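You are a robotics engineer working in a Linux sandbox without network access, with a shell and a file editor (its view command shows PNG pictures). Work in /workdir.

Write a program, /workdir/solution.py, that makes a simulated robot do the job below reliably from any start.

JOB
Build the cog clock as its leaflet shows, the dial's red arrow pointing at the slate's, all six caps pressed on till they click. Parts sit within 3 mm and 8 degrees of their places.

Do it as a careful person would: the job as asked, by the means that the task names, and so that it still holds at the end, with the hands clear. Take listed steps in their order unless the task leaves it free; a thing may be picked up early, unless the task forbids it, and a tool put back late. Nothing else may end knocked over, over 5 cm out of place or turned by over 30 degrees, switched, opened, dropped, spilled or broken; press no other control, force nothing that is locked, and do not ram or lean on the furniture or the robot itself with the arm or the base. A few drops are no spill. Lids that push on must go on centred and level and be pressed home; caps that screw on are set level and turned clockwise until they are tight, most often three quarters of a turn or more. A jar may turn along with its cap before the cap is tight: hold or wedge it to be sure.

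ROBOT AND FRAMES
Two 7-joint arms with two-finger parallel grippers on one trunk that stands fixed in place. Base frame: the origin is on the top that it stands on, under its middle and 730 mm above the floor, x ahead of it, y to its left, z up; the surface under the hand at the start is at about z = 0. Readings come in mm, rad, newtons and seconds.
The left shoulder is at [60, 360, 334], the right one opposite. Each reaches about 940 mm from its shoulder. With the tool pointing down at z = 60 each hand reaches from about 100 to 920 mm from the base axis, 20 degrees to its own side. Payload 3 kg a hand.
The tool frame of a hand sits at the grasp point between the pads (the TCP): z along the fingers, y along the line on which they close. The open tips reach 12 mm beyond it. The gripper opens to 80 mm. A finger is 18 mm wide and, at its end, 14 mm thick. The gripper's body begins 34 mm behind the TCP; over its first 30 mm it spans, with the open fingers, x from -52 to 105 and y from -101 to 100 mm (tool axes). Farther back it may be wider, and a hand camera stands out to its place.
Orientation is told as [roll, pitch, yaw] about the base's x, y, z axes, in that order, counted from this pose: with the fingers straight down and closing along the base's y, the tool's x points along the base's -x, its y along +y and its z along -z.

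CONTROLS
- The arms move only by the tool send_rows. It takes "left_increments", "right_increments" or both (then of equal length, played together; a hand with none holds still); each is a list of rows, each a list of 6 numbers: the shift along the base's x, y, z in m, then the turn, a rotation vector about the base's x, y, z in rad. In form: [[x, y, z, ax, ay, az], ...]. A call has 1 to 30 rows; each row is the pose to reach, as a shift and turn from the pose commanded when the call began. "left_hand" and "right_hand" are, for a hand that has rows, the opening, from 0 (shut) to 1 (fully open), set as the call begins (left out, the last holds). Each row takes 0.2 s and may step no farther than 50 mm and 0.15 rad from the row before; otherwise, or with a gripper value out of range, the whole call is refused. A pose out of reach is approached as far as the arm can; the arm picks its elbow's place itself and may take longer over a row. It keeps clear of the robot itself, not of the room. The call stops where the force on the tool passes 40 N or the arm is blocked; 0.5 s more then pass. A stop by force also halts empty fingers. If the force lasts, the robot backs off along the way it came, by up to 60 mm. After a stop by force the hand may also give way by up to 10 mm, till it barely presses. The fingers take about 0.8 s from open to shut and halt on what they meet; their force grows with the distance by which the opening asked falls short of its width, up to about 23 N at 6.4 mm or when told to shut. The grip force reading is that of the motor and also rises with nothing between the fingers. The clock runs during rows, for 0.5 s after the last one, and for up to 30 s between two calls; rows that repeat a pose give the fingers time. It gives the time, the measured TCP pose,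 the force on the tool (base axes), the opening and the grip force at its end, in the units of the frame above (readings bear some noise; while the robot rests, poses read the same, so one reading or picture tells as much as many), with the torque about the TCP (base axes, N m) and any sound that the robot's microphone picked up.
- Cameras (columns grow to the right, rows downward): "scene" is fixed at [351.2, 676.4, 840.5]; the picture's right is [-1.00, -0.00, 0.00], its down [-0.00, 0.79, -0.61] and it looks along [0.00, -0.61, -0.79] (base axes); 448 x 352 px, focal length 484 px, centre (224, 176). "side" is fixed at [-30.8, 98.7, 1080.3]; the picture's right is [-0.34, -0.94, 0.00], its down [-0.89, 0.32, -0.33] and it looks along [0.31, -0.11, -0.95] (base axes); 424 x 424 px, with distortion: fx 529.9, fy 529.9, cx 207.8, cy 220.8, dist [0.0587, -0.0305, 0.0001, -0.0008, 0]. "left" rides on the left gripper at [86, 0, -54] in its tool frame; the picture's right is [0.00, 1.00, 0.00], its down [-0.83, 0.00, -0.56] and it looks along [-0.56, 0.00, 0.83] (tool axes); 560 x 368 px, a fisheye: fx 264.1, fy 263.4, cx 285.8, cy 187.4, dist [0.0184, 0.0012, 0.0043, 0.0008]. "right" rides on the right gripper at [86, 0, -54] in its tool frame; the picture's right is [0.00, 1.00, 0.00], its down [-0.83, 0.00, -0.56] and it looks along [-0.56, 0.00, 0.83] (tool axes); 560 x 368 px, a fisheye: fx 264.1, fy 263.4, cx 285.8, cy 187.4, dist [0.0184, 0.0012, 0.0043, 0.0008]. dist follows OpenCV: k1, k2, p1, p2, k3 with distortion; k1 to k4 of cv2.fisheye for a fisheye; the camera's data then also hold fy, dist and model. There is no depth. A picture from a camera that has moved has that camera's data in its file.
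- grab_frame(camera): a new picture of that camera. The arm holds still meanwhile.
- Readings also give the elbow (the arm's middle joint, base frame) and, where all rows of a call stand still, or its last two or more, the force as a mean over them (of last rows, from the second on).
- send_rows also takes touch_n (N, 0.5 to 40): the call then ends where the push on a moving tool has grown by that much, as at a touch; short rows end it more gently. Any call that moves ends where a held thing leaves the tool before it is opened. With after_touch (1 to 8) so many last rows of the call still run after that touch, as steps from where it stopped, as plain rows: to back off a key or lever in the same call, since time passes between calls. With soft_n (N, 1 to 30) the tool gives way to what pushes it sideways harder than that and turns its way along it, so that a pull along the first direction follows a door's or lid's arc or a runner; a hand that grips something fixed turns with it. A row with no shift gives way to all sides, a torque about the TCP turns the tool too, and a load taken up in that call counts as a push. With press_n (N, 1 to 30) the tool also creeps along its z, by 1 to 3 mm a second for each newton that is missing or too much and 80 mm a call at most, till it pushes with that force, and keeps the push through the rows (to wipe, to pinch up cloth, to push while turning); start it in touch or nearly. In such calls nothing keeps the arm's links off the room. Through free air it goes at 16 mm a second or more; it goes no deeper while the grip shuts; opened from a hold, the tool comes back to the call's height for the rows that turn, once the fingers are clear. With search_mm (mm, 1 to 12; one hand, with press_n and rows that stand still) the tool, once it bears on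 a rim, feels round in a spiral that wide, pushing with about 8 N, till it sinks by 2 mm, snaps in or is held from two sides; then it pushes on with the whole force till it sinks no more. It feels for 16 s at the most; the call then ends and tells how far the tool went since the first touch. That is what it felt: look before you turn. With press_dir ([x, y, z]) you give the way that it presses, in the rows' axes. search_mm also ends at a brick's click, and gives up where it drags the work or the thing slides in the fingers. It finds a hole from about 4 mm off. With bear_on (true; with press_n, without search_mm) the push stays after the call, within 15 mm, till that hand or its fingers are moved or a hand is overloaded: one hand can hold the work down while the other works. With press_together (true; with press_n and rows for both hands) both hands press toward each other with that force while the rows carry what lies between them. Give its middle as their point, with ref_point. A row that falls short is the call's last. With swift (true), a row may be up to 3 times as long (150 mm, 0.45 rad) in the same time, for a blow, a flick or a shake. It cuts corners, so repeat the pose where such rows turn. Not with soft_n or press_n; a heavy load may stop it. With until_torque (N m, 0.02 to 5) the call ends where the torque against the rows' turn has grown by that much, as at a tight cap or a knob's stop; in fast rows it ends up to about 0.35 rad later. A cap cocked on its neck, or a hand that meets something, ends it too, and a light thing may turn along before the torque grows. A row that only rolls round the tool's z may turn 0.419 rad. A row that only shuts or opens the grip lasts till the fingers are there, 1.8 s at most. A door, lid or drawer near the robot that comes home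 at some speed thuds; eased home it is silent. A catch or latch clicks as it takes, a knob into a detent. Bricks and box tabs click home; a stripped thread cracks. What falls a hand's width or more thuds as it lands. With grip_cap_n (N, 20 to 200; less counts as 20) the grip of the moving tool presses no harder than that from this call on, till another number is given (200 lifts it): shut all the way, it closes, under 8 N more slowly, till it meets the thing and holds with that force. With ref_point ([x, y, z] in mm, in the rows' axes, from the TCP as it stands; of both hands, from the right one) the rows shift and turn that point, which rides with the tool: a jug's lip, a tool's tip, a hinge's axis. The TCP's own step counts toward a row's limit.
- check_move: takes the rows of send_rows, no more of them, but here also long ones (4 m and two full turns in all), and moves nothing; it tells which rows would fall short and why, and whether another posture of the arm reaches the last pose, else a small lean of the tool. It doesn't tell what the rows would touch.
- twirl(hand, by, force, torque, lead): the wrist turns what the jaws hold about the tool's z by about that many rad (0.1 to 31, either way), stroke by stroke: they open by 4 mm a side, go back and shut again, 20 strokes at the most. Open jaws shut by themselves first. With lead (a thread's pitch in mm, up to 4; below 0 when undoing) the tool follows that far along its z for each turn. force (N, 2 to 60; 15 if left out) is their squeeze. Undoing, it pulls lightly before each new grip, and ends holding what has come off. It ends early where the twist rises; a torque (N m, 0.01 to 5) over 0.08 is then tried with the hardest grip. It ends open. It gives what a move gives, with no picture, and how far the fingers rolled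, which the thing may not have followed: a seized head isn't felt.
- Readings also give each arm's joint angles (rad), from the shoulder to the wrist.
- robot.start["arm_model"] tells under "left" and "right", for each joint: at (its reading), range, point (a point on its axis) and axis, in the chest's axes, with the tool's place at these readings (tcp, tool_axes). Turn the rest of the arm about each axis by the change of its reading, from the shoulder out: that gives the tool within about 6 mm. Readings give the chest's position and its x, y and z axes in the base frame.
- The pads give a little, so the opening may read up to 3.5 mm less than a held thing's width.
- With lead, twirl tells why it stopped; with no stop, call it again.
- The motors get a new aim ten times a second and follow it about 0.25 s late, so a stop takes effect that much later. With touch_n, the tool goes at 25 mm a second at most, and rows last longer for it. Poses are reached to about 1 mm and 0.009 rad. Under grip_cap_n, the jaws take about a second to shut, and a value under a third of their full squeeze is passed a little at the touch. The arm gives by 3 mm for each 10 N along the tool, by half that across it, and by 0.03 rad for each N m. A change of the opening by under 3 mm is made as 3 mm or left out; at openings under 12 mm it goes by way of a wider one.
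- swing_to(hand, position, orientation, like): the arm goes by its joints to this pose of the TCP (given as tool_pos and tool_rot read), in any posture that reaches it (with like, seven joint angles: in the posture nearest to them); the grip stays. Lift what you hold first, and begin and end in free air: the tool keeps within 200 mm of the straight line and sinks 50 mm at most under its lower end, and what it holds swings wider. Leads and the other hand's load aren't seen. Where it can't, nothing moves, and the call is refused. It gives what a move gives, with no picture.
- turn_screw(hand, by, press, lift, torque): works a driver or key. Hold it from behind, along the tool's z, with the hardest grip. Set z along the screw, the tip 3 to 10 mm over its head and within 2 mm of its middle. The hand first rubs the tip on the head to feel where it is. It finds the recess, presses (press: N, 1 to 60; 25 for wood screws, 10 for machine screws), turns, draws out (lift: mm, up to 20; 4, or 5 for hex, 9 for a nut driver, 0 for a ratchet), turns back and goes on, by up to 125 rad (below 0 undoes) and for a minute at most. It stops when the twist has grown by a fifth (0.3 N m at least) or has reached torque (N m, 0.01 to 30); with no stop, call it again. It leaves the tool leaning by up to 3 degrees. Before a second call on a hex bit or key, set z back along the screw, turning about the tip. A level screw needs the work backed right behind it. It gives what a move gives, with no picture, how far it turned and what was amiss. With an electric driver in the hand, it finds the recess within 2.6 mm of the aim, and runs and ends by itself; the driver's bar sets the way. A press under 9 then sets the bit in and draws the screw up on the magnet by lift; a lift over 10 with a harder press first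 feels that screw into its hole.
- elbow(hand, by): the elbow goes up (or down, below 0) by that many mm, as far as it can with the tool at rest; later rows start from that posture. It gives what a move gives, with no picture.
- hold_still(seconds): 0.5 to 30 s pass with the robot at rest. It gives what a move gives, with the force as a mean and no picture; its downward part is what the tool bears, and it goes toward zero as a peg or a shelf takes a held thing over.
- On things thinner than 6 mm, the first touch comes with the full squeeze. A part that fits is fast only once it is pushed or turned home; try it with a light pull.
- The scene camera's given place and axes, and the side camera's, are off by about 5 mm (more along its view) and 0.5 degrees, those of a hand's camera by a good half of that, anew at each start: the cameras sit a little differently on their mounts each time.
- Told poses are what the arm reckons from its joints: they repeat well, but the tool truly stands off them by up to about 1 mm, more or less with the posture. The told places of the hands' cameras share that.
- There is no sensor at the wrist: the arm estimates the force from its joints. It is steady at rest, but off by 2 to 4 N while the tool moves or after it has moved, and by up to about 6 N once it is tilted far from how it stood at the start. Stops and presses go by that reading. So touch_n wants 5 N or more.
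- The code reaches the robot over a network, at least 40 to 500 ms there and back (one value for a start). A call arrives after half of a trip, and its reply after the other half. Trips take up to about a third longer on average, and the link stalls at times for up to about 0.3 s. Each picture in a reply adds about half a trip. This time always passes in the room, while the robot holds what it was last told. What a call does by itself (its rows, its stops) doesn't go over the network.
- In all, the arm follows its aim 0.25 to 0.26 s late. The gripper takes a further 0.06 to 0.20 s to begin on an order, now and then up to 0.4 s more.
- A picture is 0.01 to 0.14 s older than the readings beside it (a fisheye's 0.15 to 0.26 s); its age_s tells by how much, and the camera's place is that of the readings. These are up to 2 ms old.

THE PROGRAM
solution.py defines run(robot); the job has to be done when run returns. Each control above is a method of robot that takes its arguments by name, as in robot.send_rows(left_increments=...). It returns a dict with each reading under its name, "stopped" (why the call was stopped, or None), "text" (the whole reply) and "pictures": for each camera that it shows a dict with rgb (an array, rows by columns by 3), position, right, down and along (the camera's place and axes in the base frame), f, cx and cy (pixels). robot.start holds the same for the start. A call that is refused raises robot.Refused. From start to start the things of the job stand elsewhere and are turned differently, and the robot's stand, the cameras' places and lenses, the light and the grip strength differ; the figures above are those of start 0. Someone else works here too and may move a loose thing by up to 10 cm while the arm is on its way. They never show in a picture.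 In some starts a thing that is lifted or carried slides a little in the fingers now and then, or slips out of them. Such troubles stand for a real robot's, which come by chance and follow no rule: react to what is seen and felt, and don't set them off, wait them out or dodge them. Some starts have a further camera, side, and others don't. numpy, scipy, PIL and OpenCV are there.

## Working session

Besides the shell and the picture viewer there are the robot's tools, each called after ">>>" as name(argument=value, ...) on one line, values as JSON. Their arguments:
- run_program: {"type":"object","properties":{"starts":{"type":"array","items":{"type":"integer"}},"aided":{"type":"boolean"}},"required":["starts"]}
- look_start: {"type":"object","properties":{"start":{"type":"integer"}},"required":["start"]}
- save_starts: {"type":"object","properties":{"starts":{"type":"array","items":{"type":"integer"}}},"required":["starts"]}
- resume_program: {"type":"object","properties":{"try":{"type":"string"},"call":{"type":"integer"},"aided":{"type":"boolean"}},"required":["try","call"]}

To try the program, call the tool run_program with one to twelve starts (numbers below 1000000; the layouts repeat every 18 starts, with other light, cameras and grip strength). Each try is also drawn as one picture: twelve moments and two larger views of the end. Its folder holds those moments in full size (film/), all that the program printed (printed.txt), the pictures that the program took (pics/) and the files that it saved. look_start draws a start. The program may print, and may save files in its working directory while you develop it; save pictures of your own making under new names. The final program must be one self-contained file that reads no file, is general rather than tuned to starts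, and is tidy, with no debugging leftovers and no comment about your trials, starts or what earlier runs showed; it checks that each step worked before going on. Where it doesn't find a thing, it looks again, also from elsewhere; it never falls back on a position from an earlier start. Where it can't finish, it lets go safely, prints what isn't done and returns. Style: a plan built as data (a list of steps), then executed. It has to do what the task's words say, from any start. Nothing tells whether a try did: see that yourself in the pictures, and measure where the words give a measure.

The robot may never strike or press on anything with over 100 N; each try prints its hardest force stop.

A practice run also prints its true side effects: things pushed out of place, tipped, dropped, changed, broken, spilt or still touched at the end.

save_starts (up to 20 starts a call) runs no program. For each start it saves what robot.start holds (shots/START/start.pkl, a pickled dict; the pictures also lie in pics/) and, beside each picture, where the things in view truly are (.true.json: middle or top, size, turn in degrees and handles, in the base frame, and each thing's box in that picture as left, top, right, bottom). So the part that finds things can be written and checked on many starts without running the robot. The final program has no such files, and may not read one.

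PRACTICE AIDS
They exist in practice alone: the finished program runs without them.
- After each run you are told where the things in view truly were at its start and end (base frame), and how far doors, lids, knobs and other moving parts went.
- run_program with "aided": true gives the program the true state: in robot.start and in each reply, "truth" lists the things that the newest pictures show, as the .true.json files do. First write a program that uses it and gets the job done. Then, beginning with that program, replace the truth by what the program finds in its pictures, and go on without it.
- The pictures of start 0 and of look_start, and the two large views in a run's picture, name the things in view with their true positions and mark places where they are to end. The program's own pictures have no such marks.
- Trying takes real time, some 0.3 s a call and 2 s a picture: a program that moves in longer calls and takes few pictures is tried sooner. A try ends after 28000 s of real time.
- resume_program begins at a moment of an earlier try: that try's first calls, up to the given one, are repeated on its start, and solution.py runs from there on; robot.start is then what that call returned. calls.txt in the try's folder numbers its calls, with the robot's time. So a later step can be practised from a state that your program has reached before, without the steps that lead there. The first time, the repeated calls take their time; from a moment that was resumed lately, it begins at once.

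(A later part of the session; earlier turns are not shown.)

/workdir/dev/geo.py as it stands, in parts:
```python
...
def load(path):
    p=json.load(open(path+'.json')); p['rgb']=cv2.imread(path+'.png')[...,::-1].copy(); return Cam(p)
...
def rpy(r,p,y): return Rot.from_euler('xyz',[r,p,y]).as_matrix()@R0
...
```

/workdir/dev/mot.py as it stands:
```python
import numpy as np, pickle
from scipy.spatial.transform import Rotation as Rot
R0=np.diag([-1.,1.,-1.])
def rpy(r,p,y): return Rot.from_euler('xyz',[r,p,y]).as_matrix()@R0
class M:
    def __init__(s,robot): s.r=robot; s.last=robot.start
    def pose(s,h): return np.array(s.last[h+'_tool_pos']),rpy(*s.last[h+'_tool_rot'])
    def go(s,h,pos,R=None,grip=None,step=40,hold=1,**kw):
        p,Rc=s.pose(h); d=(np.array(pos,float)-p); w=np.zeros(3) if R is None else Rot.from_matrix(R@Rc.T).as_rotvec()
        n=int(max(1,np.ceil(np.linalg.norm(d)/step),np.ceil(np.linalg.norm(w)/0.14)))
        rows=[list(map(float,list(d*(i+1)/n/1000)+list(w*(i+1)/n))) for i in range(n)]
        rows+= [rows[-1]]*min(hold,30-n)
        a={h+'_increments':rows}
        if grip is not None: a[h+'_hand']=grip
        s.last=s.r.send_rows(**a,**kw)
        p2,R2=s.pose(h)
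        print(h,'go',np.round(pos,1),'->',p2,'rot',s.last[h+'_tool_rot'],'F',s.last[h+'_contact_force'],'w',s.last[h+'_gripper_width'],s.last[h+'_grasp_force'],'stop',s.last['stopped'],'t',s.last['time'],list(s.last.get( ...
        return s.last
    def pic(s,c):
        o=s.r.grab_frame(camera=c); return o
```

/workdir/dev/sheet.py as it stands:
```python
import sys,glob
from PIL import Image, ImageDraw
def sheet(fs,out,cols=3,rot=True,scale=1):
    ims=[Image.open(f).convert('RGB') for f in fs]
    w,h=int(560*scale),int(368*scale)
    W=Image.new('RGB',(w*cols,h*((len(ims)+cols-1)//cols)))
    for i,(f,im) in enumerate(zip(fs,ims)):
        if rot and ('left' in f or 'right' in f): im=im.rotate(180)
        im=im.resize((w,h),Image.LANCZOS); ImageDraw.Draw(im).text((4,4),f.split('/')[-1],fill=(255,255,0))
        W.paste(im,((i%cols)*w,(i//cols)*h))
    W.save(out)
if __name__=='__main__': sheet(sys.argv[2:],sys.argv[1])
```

>>> run_program(starts=[1,9], aided=true)

```text
start 1: the program ran to its end; ended at 35 s after 23 calls; force stops 0; side effects: none; picture: runs/008_start1/film.png
truly, at the start (base frame, mm): slate plaque middle [365.0, 0.0, 52.0], turned -90.0 degrees; big brass wheel middle [472.0, 306.0, 18.0], turned 164.0 degrees; copper wheel middle [460.0, 200.0, 18.0], turned -90.0 degrees; short spacer middle [135.0, 211.0, 5.0], turned -165.0 degrees; big steel wheel middle [489.0, -315.0, 18.0], turned -92.0 degrees; teal wheel middle [476.0, -168.0, 18.0], turned 128.0 degrees; short spacer middle [218.0, 118.0, 17.0], turned 50.0 degrees; small brass wheel middle [330.0, 203.0, 18.0], turned -180.0 degrees; middle spacer middle [227.0, 327.0, 22.0], turned -142.0 degrees; tall spacer middle [154.0, 118.0, 15.0], turned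 146.0 degrees; clock dial middle [335.0, -292.0, 18.0], turned -90.0 degrees; hour hand middle [147.0, -41.0, 5.0], turned -101.0 degrees; minute hand middle [140.0, 61.0, 5.0], turned -33.0 degrees; pearl cap middle [237.0, 165.0, 18.0], turned -90.0 degrees; pearl cap middle [143.0, -162.0, 6.0], turned 113.0 degrees; pearl cap middle [65.0, 158.0, 6.0], turned 98.0 degrees
truly, at the end (base frame, mm): slate plaque middle [365.0, 0.0, 52.0], turned -90.0 degrees; big brass wheel middle [472.0, 306.0, 18.0], turned 164.0 degrees; copper wheel middle [460.0, 200.0, 18.0], turned -90.0 degrees; short spacer middle [135.0, 211.0, 5.0], turned -165.0 degrees; big steel wheel middle [489.0, -315.0, 18.0], turned -92.0 degrees; teal wheel middle [476.0, -168.0, 18.0], turned 128.0 degrees; short spacer middle [218.0, 118.0, 17.0], turned 50.0 degrees; small brass wheel middle [330.0, 203.0, 18.0], turned -180.0 degrees; middle spacer middle [227.0, 327.0, 22.0], turned -142.0 degrees; tall spacer middle [154.0, 118.0, 15.0], turned 146.0 degrees; clock dial middle [335.0, -292.0, 18.0], turned -90.0 degrees; hour hand middle [147.0, -41.0, 5.0], turned -101.0 degrees; minute hand middle [140.0, 61.0, 5.0], turned -33.0 degrees; pearl cap middle [237.0, 165.0, 18.0], turned -90.0 degrees; pearl cap middle [143.0, -162.0, 6.0], turned 113.0 degrees; pearl cap middle [65.0, 158.0, 6.0], turned 98.0 degrees
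left go [450.  143.2 330. ] -> [449.5 142.7 329.5] rot [-0.002, -0.002, 0.0] F [0.0, -2.0, 0.3] w 79.9 0.0 stop None t 1.7 []
right go [ 450 -400  330] -> [ 450.  -400.4  329.9] rot [0.0, -0.002, 0.002] F [1.7, -1.6, 1.4] w 79.9 0.1 stop None t 3.5 []
left go [442.2 270.  236.3] -> [442.  270.9 236.6] rot [0.002, 0.595, -0.002] F [-1.7, -1.5, 2.1] w 79.9 0.0 stop None t 5.3 []
   q [0.23, 0.023, -0.051, 2.267, 0.101, 1.44, 0.134] []
left go [442.2   0.  206.3] -> [443.3   1.  206.4] rot [0.002, 0.593, 0.002] F [-2.3, -1.2, 0.5] w 79.9 0.0 stop None t 8.7 []
   q [0.471, 0.365, 0.176, 1.897, 0.288, 1.379, 0.525] []
left go [368.5  20.4 173.4] -> [367.9  18.8 173.1] rot [-0.001, 0.445, -0.796] F [-0.2, -1.4, 0.8] w 79.9 0.1 stop None t 11.9 []
   q [0.559, 0.227, 0.279, 2.182, -0.042, 1.189, 0.073] []
left go [200.   87.8 236.3] -> [200.   89.  236.7] rot [-0.002, 0.599, -1.576] F [2.0, -1.2, 2.6] w 79.9 0.1 stop None t 14.3 []
   q [0.75, -0.274, 0.463, 2.58, -0.108, 1.365, -0.36] []
left go [400 250 300] -> [400.  249.7 300.2] rot [0.0, 0.3, -0.493] F [-0.6, -1.1, 0.5] w 79.9 0.0 stop None t 17.4 []
left go [400 420 330] -> [399.7 419.6 329.6] rot [0.003, -0.004, -0.003] F [0.3, -3.3, 0.8] w 79.9 0.1 stop None t 19.4 []
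right go [ 442.2 -300.   236.3] -> [ 441.9 -299.9  236.3] rot [0.0, 0.598, 0.0] F [-0.9, -1.9, 0.2] w 79.9 0.1 stop None t 21.4 []
   q [0.065, 0.014, 0.056, 2.279, 0.068, 1.443, 0.093] []
right go [442.2 -60.  206.3] -> [442.7 -60.  206.2] rot [-0.002, 0.59, -0.001] F [-0.1, -3.6, -0.1] w 79.9 0.0 stop None t 24.2 []
   q [0.302, 0.279, 0.264, 2.03, 0.241, 1.356, 0.461] []
right go [368.5 -60.4 173.4] -> [368.3 -60.3 173.4] rot [0.001, 0.454, 0.803] F [1.5, 0.1, -1.0] w 79.9 0.1 stop None t 26.7 []
   q [0.401, 0.159, 0.377, 2.279, -0.068, 1.169, 0.026] []
right go [200.  -87.8 236.3] -> [199.6 -88.7 237. ] rot [-0.003, 0.592, 1.564] F [1.2, 0.7, -0.8] w 79.9 0.0 stop None t 29.1 []
   q [0.641, -0.298, 0.572, 2.585, -0.073, 1.356, -0.382] []
right go [ 350 -100  300] -> [351.5 -99.6 299.5] rot [0.005, 0.295, 1.571] F [-0.9, -0.6, 1.3] w 79.9 0.1 stop None t 31.5 []
right go [220.  185.2 213.4] -> [219.  185.8 212.8] rot [-0.007, 0.454, 1.566] F [0.0, -1.9, 0.9] w 79.9 0.1 stop None t 34.1 []
   q [0.848, 0.517, 0.562, 1.703, -0.342, 1.466, -0.037] []

start 9: the program ran to its end; ended at 33 s after 23 calls; force stops 0; side effects: none; picture: runs/008_start9/film.png
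truly, at the start (base frame, mm): slate plaque middle [315.0, 0.0, 52.0], turned -90.0 degrees; big brass wheel middle [330.0, 300.0, 18.0], turned -123.0 degrees; copper wheel middle [402.0, 171.0, 18.0], turned -103.0 degrees; short spacer middle [153.0, 156.0, 17.0], turned -19.0 degrees; big steel wheel middle [457.0, -331.0, 18.0], turned -93.0 degrees; teal wheel middle [427.0, -235.0, 18.0], turned -17.0 degrees; short spacer middle [158.0, 200.0, 17.0], turned -77.0 degrees; small brass wheel middle [315.0, 190.0, 18.0], turned -90.0 degrees; middle spacer middle [131.0, 248.0, 10.0], turned -68.0 degrees; tall spacer middle [103.0, 168.0, 15.0], turned 104.0 degrees; clock dial middle [259.0, -278.0, 18.0], turned 155.0 degrees; hour hand middle [112.0, 46.0, 5.0], turned -128.0 degrees; minute hand middle [173.0, -52.0, 17.0], turned -167.0 degrees; pearl cap middle [63.0, 159.0, 6.0], turned -140.0 degrees; pearl cap middle [187.0, -144.0, 18.0], turned 114.0 degrees; pearl cap middle [-29.0, 111.0, 6.0], turned -106.0 degrees
truly, at the end (base frame, mm): slate plaque middle [315.0, 0.0, 52.0], turned -90.0 degrees; big brass wheel middle [330.0, 300.0, 18.0], turned -123.0 degrees; copper wheel middle [402.0, 171.0, 18.0], turned -103.0 degrees; short spacer middle [153.0, 156.0, 17.0], turned -19.0 degrees; big steel wheel middle [457.0, -331.0, 18.0], turned -93.0 degrees; teal wheel middle [427.0, -235.0, 18.0], turned -17.0 degrees; short spacer middle [158.0, 200.0, 17.0], turned -77.0 degrees; small brass wheel middle [315.0, 190.0, 18.0], turned -90.0 degrees; middle spacer middle [131.0, 248.0, 10.0], turned -68.0 degrees; tall spacer middle [103.0, 168.0, 15.0], turned 104.0 degrees; clock dial middle [259.0, -278.0, 18.0], turned 155.0 degrees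; hour hand middle [112.0, 46.0, 5.0], turned -128.0 degrees; minute hand middle [173.0, -52.0, 17.0], turned -167.0 degrees; pearl cap middle [63.0, 159.0, 6.0], turned -140.0 degrees; pearl cap middle [187.0, -144.0, 18.0], turned 114.0 degrees; pearl cap middle [-29.0, 111.0, 6.0], turned -106.0 degrees
left go [450.  146.5 330. ] -> [450.2 146.5 329.6] rot [0.0, 0.0, -0.002] F [0.6, 1.5, -0.6] w 79.9 0.0 stop None t 1.7 []
right go [ 450 -400  330] -> [ 449.5 -400.5  330.5] rot [0.002, 0.0, 0.002] F [1.6, 1.7, 0.1] w 79.9 0.1 stop None t 3.5 []
left go [442.2 270.  236.3] -> [441.9 270.2 236.4] rot [-0.005, 0.595, 0.0] F [0.2, 1.6, 0.6] w 79.9 0.0 stop None t 5.2 []
   q [0.232, 0.023, -0.054, 2.269, 0.106, 1.438, 0.133] []
left go [442.2   0.  206.3] -> [442.7  -0.7 205.9] rot [0.005, 0.595, 0.002] F [1.3, 0.7, -0.1] w 79.9 0.0 stop None t 7.8 []
   q [0.476, 0.37, 0.175, 1.894, 0.288, 1.382, 0.529] []
left go [368.5  20.4 173.4] -> [368.8  20.8 173.7] rot [0.0, 0.45, -0.804] F [1.9, 1.6, -0.8] w 79.9 0.0 stop None t 10.1 []
   q [0.56, 0.225, 0.274, 2.18, -0.047, 1.196, 0.065] []
left go [200.   87.8 236.3] -> [199.2  88.2 236.4] rot [0.005, 0.59, -1.566] F [0.9, 0.9, 1.7] w 79.9 0.1 stop None t 12.4 []
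   q [0.754, -0.281, 0.461, 2.585, -0.103, 1.356, -0.353] []
left go [400 250 300] -> [400.7 250.3 300. ] rot [-0.008, 0.302, -0.503] F [0.3, -0.2, -1.9] w 79.9 0.1 stop None t 15.4 []
left go [400 420 330] -> [399.7 419.6 330.3] rot [-0.002, 0.003, 0.004] F [1.3, -0.5, -1.0] w 79.9 0.0 stop None t 17.3 []
right go [ 442.2 -300.   236.3] -> [ 442.2 -300.9  236.6] rot [-0.004, 0.59, -0.003] F [1.3, 0.3, 0.4] w 79.9 0.0 stop None t 19.8 []
   q [0.073, 0.009, 0.047, 2.285, 0.065, 1.436, 0.094] []
right go [442.2 -60.  206.3] -> [442.1 -59.  206.2] rot [-0.001, 0.597, 0.002] F [0.9, 0.6, 0.6] w 79.9 0.1 stop None t 22.3 []
   q [0.311, 0.283, 0.255, 2.025, 0.244, 1.365, 0.459] []
right go [368.5 -60.4 173.4] -> [368.9 -60.4 173.9] rot [0.007, 0.457, 0.803] F [1.4, 1.2, -0.4] w 79.9 0.1 stop None t 25.4 []
   q [0.408, 0.161, 0.368, 2.278, -0.065, 1.175, 0.023] []
right go [200.  -87.8 236.3] -> [200.1 -88.6 236. ] rot [-0.007, 0.586, 1.575] F [1.0, 0.9, -0.1] w 79.9 0.1 stop None t 27.7 []
   q [0.651, -0.3, 0.564, 2.59, -0.079, 1.347, -0.387] []
right go [ 350 -100  300] -> [350.2 -99.6 299.7] rot [0.007, 0.3, 1.567] F [0.1, 2.1, -1.8] w 79.9 0.0 stop None t 30.1 []
right go [220.  185.2 213.4] -> [219.6 185.4 213.3] rot [0.0, 0.452, 1.564] F [0.3, 2.5, 0.0] w 79.9 0.2 stop None t 32.8 []
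   q [0.85, 0.515, 0.557, 1.703, -0.333, 1.466, -0.042] []
```

```bash
cd /workdir; fs=($(ls runs/008_start9/pics/*.png | grep -v 000_)); python3 dev/sheet.py view/a.png ${fs[@]}; python3 - <<'E'
import sys,re,glob; sys.path.insert(0,'dev')
from geo import *
np.set_printoptions(suppress=True,precision=4)
for run in('008_start1','008_start9'):
    L=open(f'runs/{run}/printed.txt').read().split('\n'); fs=[f for f in sorted(glob.glob(f'runs/{run}/pics/*.png')) if '000_' not in f]; k=0
    for a,b in zip(L,L[1:]):
        if b.startswith('   q'):
            m=re.search(r'-> \[(.*?)\] rot \[(.*?)\]',a); p=np.array(m[1].split(),float); R=rpy(*eval(m[2])); c=load(fs[k][:-4]); k+=1
            print(run,a[:5],((c.pos-p)@R).round(1),(c.R@R)[2],(c.R@R)[0])
E
```

```text
008_start1 left  [ 86.7  -1.1 -53.3] [-0.5637  0.0012  0.826 ] [ 0.0008  1.     -0.001 ]
008_start1 left  [ 87.   -1.1 -53. ] [-0.5627 -0.0004  0.8266] [-0.0017  1.     -0.0007]
008_start1 left  [ 86.   -1.1 -53.6] [-0.5626 -0.0003  0.8267] [-0.0006  1.      0.    ]
008_start1 left  [ 84.9  -0.1 -54.4] [-0.561  -0.0011  0.8278] [0.0012 1.     0.0021]
008_start1 right [ 86.9  -0.2 -53.5] [-0.5632  0.0006  0.8263] [-0.0007  1.     -0.0012]
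008_start1 right [ 86.7  -0.1 -53.6] [-0.5632  0.0013  0.8263] [-0.0011  1.     -0.0023]
008_start1 right [ 86.7   0.7 -54. ] [-0.5626  0.      0.8268] [-0.0031  1.     -0.0022]
008_start1 right [ 85.9   0.5 -53.9] [-0.562   0.0004  0.8271] [-0.0029  1.     -0.0025]
008_start1 right [ 87.1   0.9 -53.5] [-0.5633  0.0004  0.8262] [-0.0007  1.     -0.0009]
008_start9 left  [ 86.    0.9 -53.5] [-0.5634  0.0013  0.8262] [-0.      1.     -0.0016]
008_start9 left  [ 86.4   1.8 -53.4] [-0.5623  0.0008  0.827 ] [ 0.0002  1.     -0.0008]
008_start9 left  [ 86.7   0.5 -53.4] [-0.5617 -0.001   0.8273] [0.0016 1.     0.0023]
008_start9 left  [ 86.4   0.4 -53.4] [-0.5628 -0.0018  0.8266] [0.0025 1.     0.004 ]
008_start9 right [ 85.8   1.1 -54.4] [-0.5618 -0.0008  0.8273] [-0.0006  1.      0.0005]
008_start9 right [ 86.5   0.1 -54. ] [-0.5626  0.0007  0.8267] [-0.0001  1.     -0.0009]
008_start9 right [ 85.6   0.4 -54.3] [-0.5617 -0.0012  0.8273] [0.0003 1.     0.0017]
008_start9 right [ 85.1  -0.5 -55. ] [-0.561   0.0026  0.8278] [-0.0032  1.     -0.0053]
008_start9 right [ 85.5  -0.4 -54.4] [-0.5613 -0.0001  0.8276] [0.0002 1.     0.0003]
```

View /workdir/view/a.png

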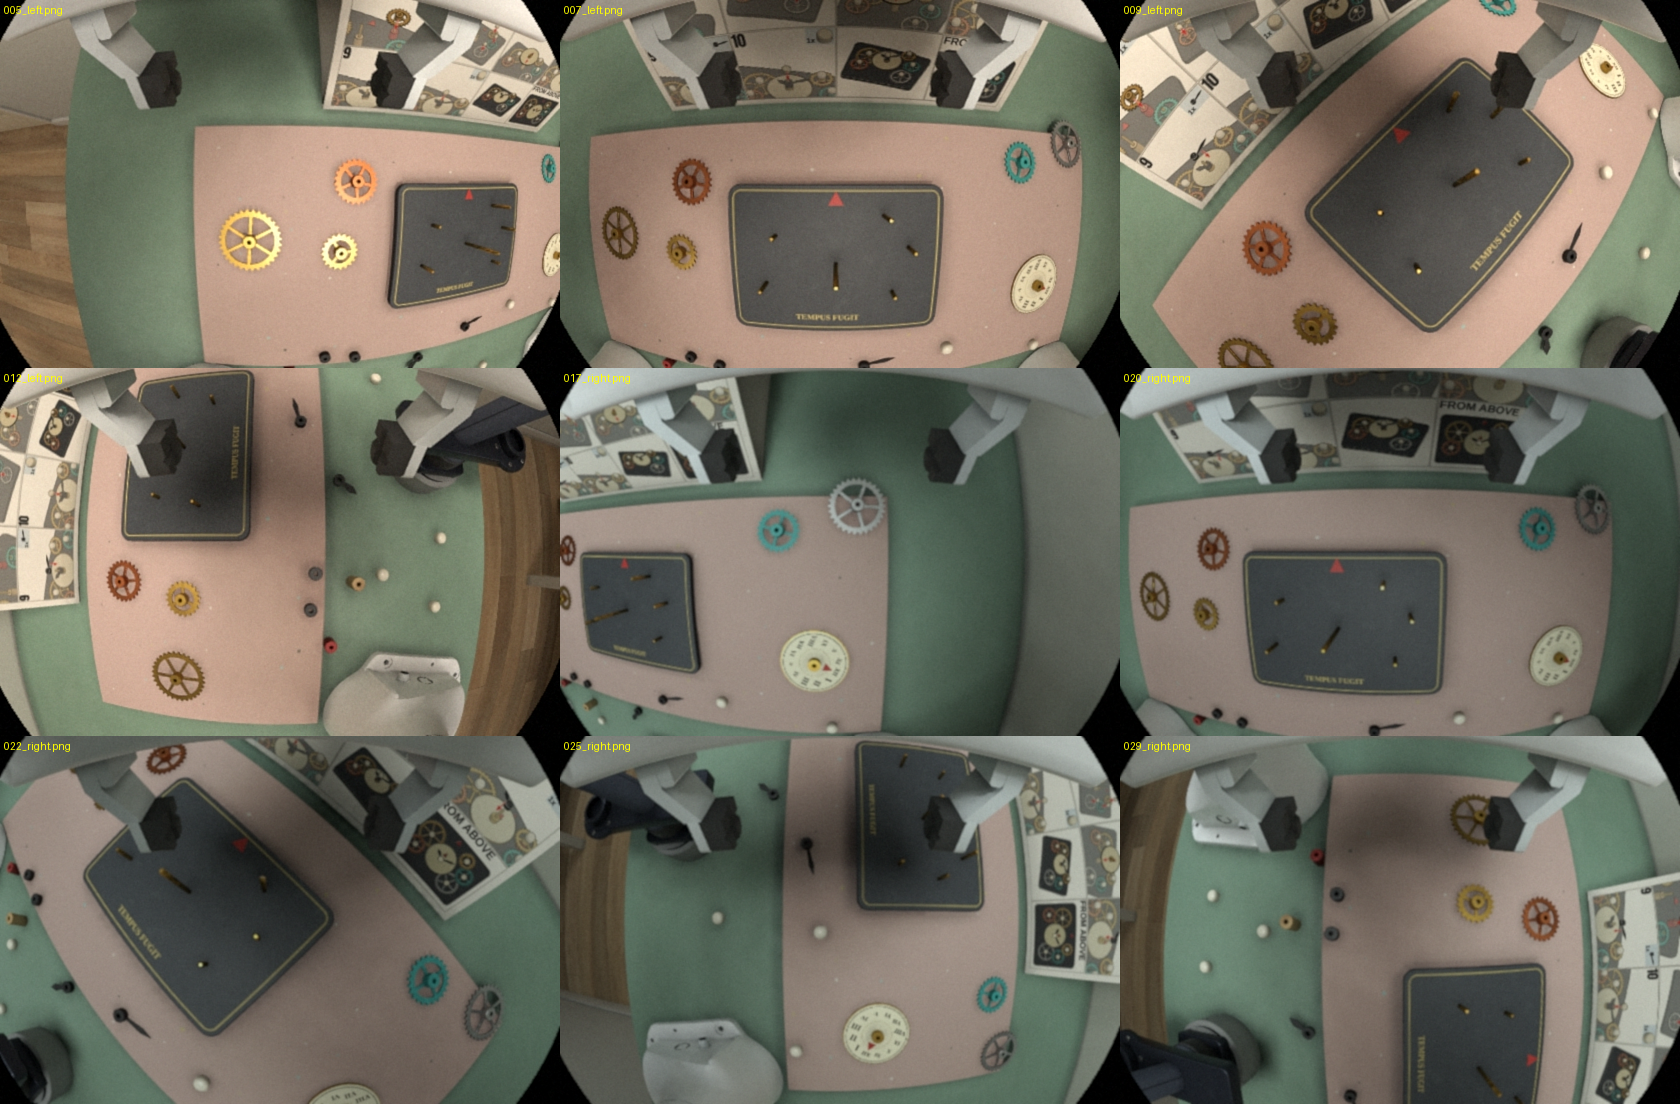

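```bash
cd /workdir; (sed 's/^        print(h,/        if 0: print(h,/' dev/mot.py; cat <<'E'
def run(robot):
    m=M(robot)
    def look(h,cam,yaw,pitch):
        R=rpy(0,pitch,yaw); o=m.go(h,np.array(cam)-R@[86,0,-54],R,hold=1); m.pic(h)
    m.go('left',np.array(robot.start['left_tool_pos'])*[0,1,0]+[450,0,330])
    m.go('right',[450,-400,330])
    look('left',[420,280,330],0,0.594)
    look('left',[420,20,300],0,0.594)
    look('left',[330,60,260],-0.8,0.45)
    look('left',[190,150,330],-1.57,0.594)
    m.go('left',[400,250,300],rpy(0,0.3,-0.5))
    m.go('left',[400,420,330],rpy(0,0,0))
    look('right',[420,-330,330],0,0.594)
    look('right',[420,-90,300],0,0.594)
    look('right',[330,-100,260],0.8,0.45)
    look('right',[190,-190,330],1.57,0.594)
    look('right',[220,100,300],1.57,0.45)
E
) > solution.py
```

```text
(no output)
```

>>> run_program(starts=[0,2,3,4,5,6,7,8], aided=true)

```text
start 0: the program ran to its end; ended at 29 s after 22 calls; force stops 0; side effects: none; picture: runs/009_start0/film.png
truly, at the start (base frame, mm): slate plaque middle [361.0, 34.0, 52.0], turned -4.0 degrees; big brass wheel middle [384.0, 304.0, 18.0], turned 28.0 degrees; copper wheel middle [486.0, 318.0, 18.0], turned 174.0 degrees; short spacer middle [205.0, 263.0, 17.0], turned -36.0 degrees; big steel wheel middle [543.0, -335.0, 13.0], turned -148.0 degrees; teal wheel middle [423.0, -290.0, 18.0], turned 10.0 degrees; short spacer middle [212.0, 296.0, 17.0], turned 179.0 degrees; small brass wheel middle [505.0, 210.0, 18.0], turned -4.0 degrees; middle spacer middle [271.0, 327.0, 22.0], turned -117.0 degrees; tall spacer middle [155.0, 176.0, 15.0], turned -78.0 degrees; clock dial middle [335.0, -292.0, 18.0], turned -90.0 degrees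; hour hand middle [284.0, -117.0, 17.0], turned -49.0 degrees; minute hand middle [185.0, -56.0, 5.0], turned 90.0 degrees; pearl cap middle [195.0, 126.0, 18.0], turned -55.0 degrees; pearl cap middle [197.0, -199.0, 18.0], turned -54.0 degrees; pearl cap middle [217.0, 198.0, 18.0], turned 56.0 degrees
truly, at the end (base frame, mm): slate plaque middle [361.0, 34.0, 52.0], turned -4.0 degrees; big brass wheel middle [384.0, 304.0, 18.0], turned 28.0 degrees; copper wheel middle [486.0, 318.0, 18.0], turned 174.0 degrees; short spacer middle [205.0, 263.0, 17.0], turned -36.0 degrees; big steel wheel middle [543.0, -335.0, 13.0], turned -148.0 degrees; teal wheel middle [423.0, -290.0, 18.0], turned 10.0 degrees; short spacer middle [212.0, 296.0, 17.0], turned 179.0 degrees; small brass wheel middle [505.0, 210.0, 18.0], turned -4.0 degrees; middle spacer middle [271.0, 327.0, 22.0], turned -117.0 degrees; tall spacer middle [155.0, 176.0, 15.0], turned -78.0 degrees; clock dial middle [335.0, -292.0, 18.0], turned -90.0 degrees; hour hand middle [284.0, -117.0, 17.0], turned -49.0 degrees; minute hand middle [185.0, -56.0, 5.0], turned 90.0 degrees; pearl cap middle [195.0, 126.0, 18.0], turned -55.0 degrees; pearl cap middle [197.0, -199.0, 18.0], turned -54.0 degrees; pearl cap middle [217.0, 198.0, 18.0], turned 56.0 degrees

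start 2: the program ran to its end; ended at 28 s after 22 calls; force stops 0; side effects: none; picture: runs/009_start2/film.png
truly, at the start (base frame, mm): slate plaque middle [391.0, -102.0, 52.0], turned 8.0 degrees; big brass wheel middle [514.0, 198.0, 18.0], turned -81.0 degrees; copper wheel middle [342.0, 214.0, 18.0], turned 164.0 degrees; short spacer middle [191.0, 145.0, 17.0], turned 132.0 degrees; big steel wheel middle [533.0, -403.0, 15.0], turned 64.0 degrees; teal wheel middle [486.0, -297.0, 18.0], turned 24.0 degrees; short spacer middle [272.0, 113.0, 17.0], turned -87.0 degrees; small brass wheel middle [381.0, 44.0, 18.0], turned -141.0 degrees; middle spacer middle [179.0, 218.0, 12.0], turned 153.0 degrees; tall spacer middle [282.0, 197.0, 27.0], turned 52.0 degrees; clock dial middle [328.0, -430.0, 18.0], turned -70.0 degrees; hour hand middle [199.0, -207.0, 17.0], turned 150.0 degrees; minute hand middle [223.0, -440.0, 17.0], turned 73.0 degrees; pearl cap middle [119.0, 34.0, 6.0], turned -37.0 degrees; pearl cap middle [151.0, -135.0, 6.0], turned -144.0 degrees; pearl cap middle [79.0, 59.0, 6.0], turned 95.0 degrees
truly, at the end (base frame, mm): slate plaque middle [391.0, -102.0, 52.0], turned 8.0 degrees; big brass wheel middle [514.0, 198.0, 18.0], turned -81.0 degrees; copper wheel middle [342.0, 214.0, 18.0], turned 164.0 degrees; short spacer middle [191.0, 145.0, 17.0], turned 132.0 degrees; big steel wheel middle [533.0, -403.0, 15.0], turned 64.0 degrees; teal wheel middle [486.0, -297.0, 18.0], turned 24.0 degrees; short spacer middle [272.0, 113.0, 17.0], turned -87.0 degrees; small brass wheel middle [381.0, 44.0, 18.0], turned -141.0 degrees; middle spacer middle [179.0, 218.0, 12.0], turned 153.0 degrees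; tall spacer middle [282.0, 197.0, 27.0], turned 52.0 degrees; clock dial middle [328.0, -430.0, 18.0], turned -70.0 degrees; hour hand middle [199.0, -207.0, 17.0], turned 150.0 degrees; minute hand middle [223.0, -440.0, 17.0], turned 73.0 degrees; pearl cap middle [119.0, 34.0, 6.0], turned -37.0 degrees; pearl cap middle [151.0, -135.0, 6.0], turned -144.0 degrees; pearl cap middle [79.0, 59.0, 6.0], turned 95.0 degrees

start 3: the program ran to its end; ended at 32 s after 22 calls; force stops 0; side effects: none; picture: runs/009_start3/film.png
truly, at the start (base frame, mm): slate plaque middle [365.0, 0.0, 52.0], turned -90.0 degrees; big brass wheel middle [515.0, 280.0, 18.0], turned 162.0 degrees; copper wheel middle [362.0, 295.0, 18.0], turned -66.0 degrees; short spacer middle [218.0, 334.0, 17.0], turned 16.0 degrees; big steel wheel middle [511.0, -363.0, 18.0], turned -135.0 degrees; teal wheel middle [385.0, -180.0, 18.0], turned 108.0 degrees; short spacer middle [131.0, 146.0, 5.0], turned 149.0 degrees; small brass wheel middle [389.0, 175.0, 18.0], turned 67.0 degrees; middle spacer middle [305.0, 397.0, 10.0], turned 113.0 degrees; tall spacer middle [177.0, 349.0, 15.0], turned -161.0 degrees; clock dial middle [327.0, -335.0, 18.0], turned -95.0 degrees; hour hand middle [230.0, -52.0, 17.0], turned 40.0 degrees; minute hand middle [110.0, -151.0, 5.0], turned -53.0 degrees; pearl cap middle [237.0, 165.0, 18.0], turned -90.0 degrees; pearl cap middle [209.0, -200.0, 18.0], turned 5.0 degrees; pearl cap middle [253.0, 202.0, 18.0], turned 15.0 degrees
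truly, at the end (base frame, mm): slate plaque middle [365.0, 0.0, 52.0], turned -90.0 degrees; big brass wheel middle [515.0, 280.0, 18.0], turned 162.0 degrees; copper wheel middle [362.0, 295.0, 18.0], turned -66.0 degrees; short spacer middle [218.0, 334.0, 17.0], turned 16.0 degrees; big steel wheel middle [511.0, -363.0, 18.0], turned -135.0 degrees; teal wheel middle [385.0, -180.0, 18.0], turned 108.0 degrees; short spacer middle [131.0, 146.0, 5.0], turned 149.0 degrees; small brass wheel middle [389.0, 175.0, 18.0], turned 67.0 degrees; middle spacer middle [305.0, 397.0, 10.0], turned 113.0 degrees; tall spacer middle [177.0, 349.0, 15.0], turned -161.0 degrees; clock dial middle [327.0, -335.0, 18.0], turned -95.0 degrees; hour hand middle [230.0, -52.0, 17.0], turned 40.0 degrees; minute hand middle [110.0, -151.0, 5.0], turned -53.0 degrees; pearl cap middle [237.0, 165.0, 18.0], turned -90.0 degrees; pearl cap middle [209.0, -200.0, 18.0], turned 5.0 degrees; pearl cap middle [253.0, 202.0, 18.0], turned 15.0 degrees

start 4: the program ran to its end; ended at 30 s after 22 calls; force stops 0; side effects: none; picture: runs/009_start4/film.png
truly, at the start (base frame, mm): slate plaque middle [424.0, -15.0, 52.0], turned -100.0 degrees; big brass wheel middle [493.0, 294.0, 18.0], turned 175.0 degrees; copper wheel middle [386.0, 161.0, 18.0], turned -175.0 degrees; short spacer middle [190.0, 311.0, 17.0], turned 49.0 degrees; big steel wheel middle [508.0, -352.0, 18.0], turned -54.0 degrees; teal wheel middle [443.0, -216.0, 18.0], turned -47.0 degrees; short spacer middle [279.0, 168.0, 17.0], turned -156.0 degrees; small brass wheel middle [387.0, 231.0, 18.0], turned -173.0 degrees; middle spacer middle [274.0, 406.0, 10.0], turned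 -87.0 degrees; tall spacer middle [162.0, 208.0, 15.0], turned 131.0 degrees; clock dial middle [323.0, -334.0, 18.0], turned -69.0 degrees; hour hand middle [220.0, -25.0, 17.0], turned -13.0 degrees; minute hand middle [139.0, -246.0, 5.0], turned 73.0 degrees; pearl cap middle [96.0, 170.0, 6.0], turned 20.0 degrees; pearl cap middle [207.0, -147.0, 18.0], turned 13.0 degrees; pearl cap middle [61.0, 244.0, 6.0], turned 16.0 degrees
truly, at the end (base frame, mm): slate plaque middle [424.0, -15.0, 52.0], turned -100.0 degrees; big brass wheel middle [493.0, 294.0, 18.0], turned 175.0 degrees; copper wheel middle [386.0, 161.0, 18.0], turned -175.0 degrees; short spacer middle [190.0, 311.0, 17.0], turned 49.0 degrees; big steel wheel middle [508.0, -352.0, 18.0], turned -54.0 degrees; teal wheel middle [443.0, -216.0, 18.0], turned -47.0 degrees; short spacer middle [279.0, 168.0, 17.0], turned -156.0 degrees; small brass wheel middle [387.0, 231.0, 18.0], turned -173.0 degrees; middle spacer middle [274.0, 406.0, 10.0], turned -87.0 degrees; tall spacer middle [162.0, 208.0, 15.0], turned 131.0 degrees; clock dial middle [323.0, -334.0, 18.0], turned -69.0 degrees; hour hand middle [220.0, -25.0, 17.0], turned -13.0 degrees; minute hand middle [139.0, -246.0, 5.0], turned 73.0 degrees; pearl cap middle [96.0, 170.0, 6.0], turned 20.0 degrees; pearl cap middle [207.0, -147.0, 18.0], turned 13.0 degrees; pearl cap middle [61.0, 244.0, 6.0], turned 16.0 degrees

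start 5: the program ran to its end; ended at 29 s after 22 calls; force stops 0; side effects: none; picture: runs/009_start5/film.png
truly, at the start (base frame, mm): slate plaque middle [344.0, -32.0, 52.0], turned 19.0 degrees; big brass wheel middle [425.0, 274.0, 18.0], turned 164.0 degrees; copper wheel middle [454.0, 160.0, 18.0], turned -91.0 degrees; short spacer middle [260.0, 113.0, 17.0], turned 157.0 degrees; big steel wheel middle [510.0, -338.0, 17.0], turned 80.0 degrees; teal wheel middle [343.0, -238.0, 18.0], turned 146.0 degrees; short spacer middle [281.0, 306.0, 17.0], turned -166.0 degrees; small brass wheel middle [377.0, 181.0, 18.0], turned 141.0 degrees; middle spacer middle [240.0, 342.0, 10.0], turned -160.0 degrees; tall spacer middle [149.0, 239.0, 15.0], turned 11.0 degrees; clock dial middle [293.0, -366.0, 18.0], turned -169.0 degrees; hour hand middle [138.0, -25.0, 5.0], turned -89.0 degrees; minute hand middle [137.0, 34.0, 5.0], turned 117.0 degrees; pearl cap middle [249.0, 149.0, 18.0], turned 130.0 degrees; pearl cap middle [181.0, -181.0, 18.0], turned -90.0 degrees; pearl cap middle [216.0, 196.0, 18.0], turned 137.0 degrees
truly, at the end (base frame, mm): slate plaque middle [344.0, -32.0, 52.0], turned 19.0 degrees; big brass wheel middle [425.0, 274.0, 18.0], turned 164.0 degrees; copper wheel middle [454.0, 160.0, 18.0], turned -91.0 degrees; short spacer middle [260.0, 113.0, 17.0], turned 157.0 degrees; big steel wheel middle [510.0, -338.0, 17.0], turned 80.0 degrees; teal wheel middle [343.0, -238.0, 18.0], turned 146.0 degrees; short spacer middle [281.0, 306.0, 17.0], turned -166.0 degrees; small brass wheel middle [377.0, 181.0, 18.0], turned 141.0 degrees; middle spacer middle [240.0, 342.0, 10.0], turned -160.0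 degrees; tall spacer middle [149.0, 239.0, 15.0], turned 11.0 degrees; clock dial middle [293.0, -366.0, 18.0], turned -169.0 degrees; hour hand middle [138.0, -25.0, 5.0], turned -89.0 degrees; minute hand middle [137.0, 34.0, 5.0], turned 117.0 degrees; pearl cap middle [249.0, 149.0, 18.0], turned 130.0 degrees; pearl cap middle [181.0, -181.0, 18.0], turned -90.0 degrees; pearl cap middle [216.0, 196.0, 18.0], turned 137.0 degrees

start 6: the program ran to its end; ended at 36 s after 22 calls; force stops 0; side effects: none; picture: runs/009_start6/film.png
truly, at the start (base frame, mm): slate plaque middle [412.0, -117.0, 52.0], turned 1.0 degrees; big brass wheel middle [532.0, 219.0, 15.0], turned 61.0 degrees; copper wheel middle [370.0, 199.0, 18.0], turned 90.0 degrees; short spacer middle [208.0, 203.0, 17.0], turned 22.0 degrees; big steel wheel middle [522.0, -458.0, 18.0], turned -172.0 degrees; teal wheel middle [435.0, -327.0, 18.0], turned 56.0 degrees; short spacer middle [245.0, 206.0, 17.0], turned -75.0 degrees; small brass wheel middle [378.0, 127.0, 18.0], turned -129.0 degrees; middle spacer middle [159.0, 203.0, 10.0], turned -124.0 degrees; tall spacer middle [297.0, 216.0, 27.0], turned -49.0 degrees; clock dial middle [332.0, -411.0, 18.0], turned 82.0 degrees; hour hand middle [189.0, -242.0, 17.0], turned 147.0 degrees; minute hand middle [213.0, -149.0, 17.0], turned 66.0 degrees; pearl cap middle [147.0, 121.0, 6.0], turned 64.0 degrees; pearl cap middle [58.0, -203.0, 6.0], turned -124.0 degrees; pearl cap middle [181.0, 85.0, 6.0], turned -101.0 degrees
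truly, at the end (base frame, mm): slate plaque middle [412.0, -117.0, 52.0], turned 1.0 degrees; big brass wheel middle [532.0, 219.0, 15.0], turned 61.0 degrees; copper wheel middle [370.0, 199.0, 18.0], turned 90.0 degrees; short spacer middle [208.0, 203.0, 17.0], turned 22.0 degrees; big steel wheel middle [522.0, -458.0, 18.0], turned -172.0 degrees; teal wheel middle [435.0, -327.0, 18.0], turned 56.0 degrees; short spacer middle [245.0, 206.0, 17.0], turned -75.0 degrees; small brass wheel middle [378.0, 127.0, 18.0], turned -129.0 degrees; middle spacer middle [159.0, 203.0, 10.0], turned -124.0 degrees; tall spacer middle [297.0, 216.0, 27.0], turned -49.0 degrees; clock dial middle [332.0, -411.0, 18.0], turned 82.0 degrees; hour hand middle [189.0, -242.0, 17.0], turned 147.0 degrees; minute hand middle [213.0, -149.0, 17.0], turned 66.0 degrees; pearl cap middle [147.0, 121.0, 6.0], turned 64.0 degrees; pearl cap middle [58.0, -203.0, 6.0], turned -124.0 degrees; pearl cap middle [181.0, 85.0, 6.0], turned -101.0 degrees

start 7: the program ran to its end; ended at 33 s after 22 calls; force stops 0; side effects: none; picture: runs/009_start7/film.png
truly, at the start (base frame, mm): slate plaque middle [357.0, -22.0, 52.0], turned -91.0 degrees; big brass wheel middle [447.0, 286.0, 18.0], turned -91.0 degrees; copper wheel middle [454.0, 201.0, 18.0], turned 1.0 degrees; short spacer middle [197.0, 111.0, 17.0], turned -155.0 degrees; big steel wheel middle [543.0, -353.0, 6.0], turned -142.0 degrees; teal wheel middle [406.0, -221.0, 18.0], turned -54.0 degrees; short spacer middle [246.0, 114.0, 17.0], turned 174.0 degrees; small brass wheel middle [355.0, 196.0, 18.0], turned 172.0 degrees; middle spacer middle [271.0, 232.0, 22.0], turned 128.0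 degrees; tall spacer middle [324.0, 373.0, 8.0], turned -12.0 degrees; clock dial middle [322.0, -314.0, 18.0], turned -91.0 degrees; hour hand middle [238.0, -312.0, 17.0], turned 123.0 degrees; minute hand middle [237.0, 22.0, 17.0], turned 136.0 degrees; pearl cap middle [160.0, 255.0, 6.0], turned 13.0 degrees; pearl cap middle [183.0, -157.0, 18.0], turned 57.0 degrees; pearl cap middle [217.0, 214.0, 18.0], turned 84.0 degrees
truly, at the end (base frame, mm): slate plaque middle [357.0, -22.0, 52.0], turned -91.0 degrees; big brass wheel middle [447.0, 286.0, 18.0], turned -91.0 degrees; copper wheel middle [454.0, 201.0, 18.0], turned 1.0 degrees; short spacer middle [197.0, 111.0, 17.0], turned -155.0 degrees; big steel wheel middle [543.0, -353.0, 6.0], turned -142.0 degrees; teal wheel middle [406.0, -221.0, 18.0], turned -54.0 degrees; short spacer middle [246.0, 114.0, 17.0], turned 174.0 degrees; small brass wheel middle [355.0, 196.0, 18.0], turned 172.0 degrees; middle spacer middle [271.0, 232.0, 22.0], turned 128.0 degrees; tall spacer middle [324.0, 373.0, 8.0], turned -12.0 degrees; clock dial middle [322.0, -314.0, 18.0], turned -91.0 degrees; hour hand middle [238.0, -312.0, 17.0], turned 123.0 degrees; minute hand middle [237.0, 22.0, 17.0], turned 136.0 degrees; pearl cap middle [160.0, 255.0, 6.0], turned 13.0 degrees; pearl cap middle [183.0, -157.0, 18.0], turned 57.0 degrees; pearl cap middle [217.0, 214.0, 18.0], turned 84.0 degrees

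start 8: the program ran to its end; ended at 28 s after 22 calls; force stops 0; side effects: none; picture: runs/009_start8/film.png
truly, at the start (base frame, mm): slate plaque middle [371.0, 19.0, 52.0], turned -88.0 degrees; big brass wheel middle [423.0, 360.0, 18.0], turned 165.0 degrees; copper wheel middle [380.0, 231.0, 18.0], turned -61.0 degrees; short spacer middle [166.0, 447.0, 5.0], turned 161.0 degrees; big steel wheel middle [385.0, -294.0, 18.0], turned 96.0 degrees; teal wheel middle [499.0, -206.0, 6.0], turned 81.0 degrees; short spacer middle [159.0, 272.0, 17.0], turned -40.0 degrees; small brass wheel middle [302.0, 254.0, 18.0], turned -106.0 degrees; middle spacer middle [161.0, 173.0, 22.0], turned -88.0 degrees; tall spacer middle [91.0, 203.0, 15.0], turned -8.0 degrees; clock dial middle [285.0, -242.0, 18.0], turned -90.0 degrees; hour hand middle [33.0, -218.0, 5.0], turned 47.0 degrees; minute hand middle [181.0, 72.0, 17.0], turned 127.0 degrees; pearl cap middle [37.0, 198.0, 6.0], turned 49.0 degrees; pearl cap middle [173.0, -56.0, 18.0], turned 117.0 degrees; pearl cap middle [5.0, 236.0, 6.0], turned 105.0 degrees
truly, at the end (base frame, mm): slate plaque middle [371.0, 19.0, 52.0], turned -88.0 degrees; big brass wheel middle [423.0, 360.0, 18.0], turned 165.0 degrees; copper wheel middle [380.0, 231.0, 18.0], turned -61.0 degrees; short spacer middle [166.0, 447.0, 5.0], turned 161.0 degrees; big steel wheel middle [385.0, -294.0, 18.0], turned 96.0 degrees; teal wheel middle [499.0, -206.0, 6.0], turned 81.0 degrees; short spacer middle [159.0, 272.0, 17.0], turned -40.0 degrees; small brass wheel middle [302.0, 254.0, 18.0], turned -106.0 degrees; middle spacer middle [161.0, 173.0, 22.0], turned -88.0 degrees; tall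 spacer middle [91.0, 203.0, 15.0], turned -8.0 degrees; clock dial middle [285.0, -242.0, 18.0], turned -90.0 degrees; hour hand middle [33.0, -218.0, 5.0], turned 47.0 degrees; minute hand middle [181.0, 72.0, 17.0], turned 127.0 degrees; pearl cap middle [37.0, 198.0, 6.0], turned 49.0 degrees; pearl cap middle [173.0, -56.0, 18.0], turned 117.0 degrees; pearl cap middle [5.0, 236.0, 6.0], turned 105.0 degrees
```

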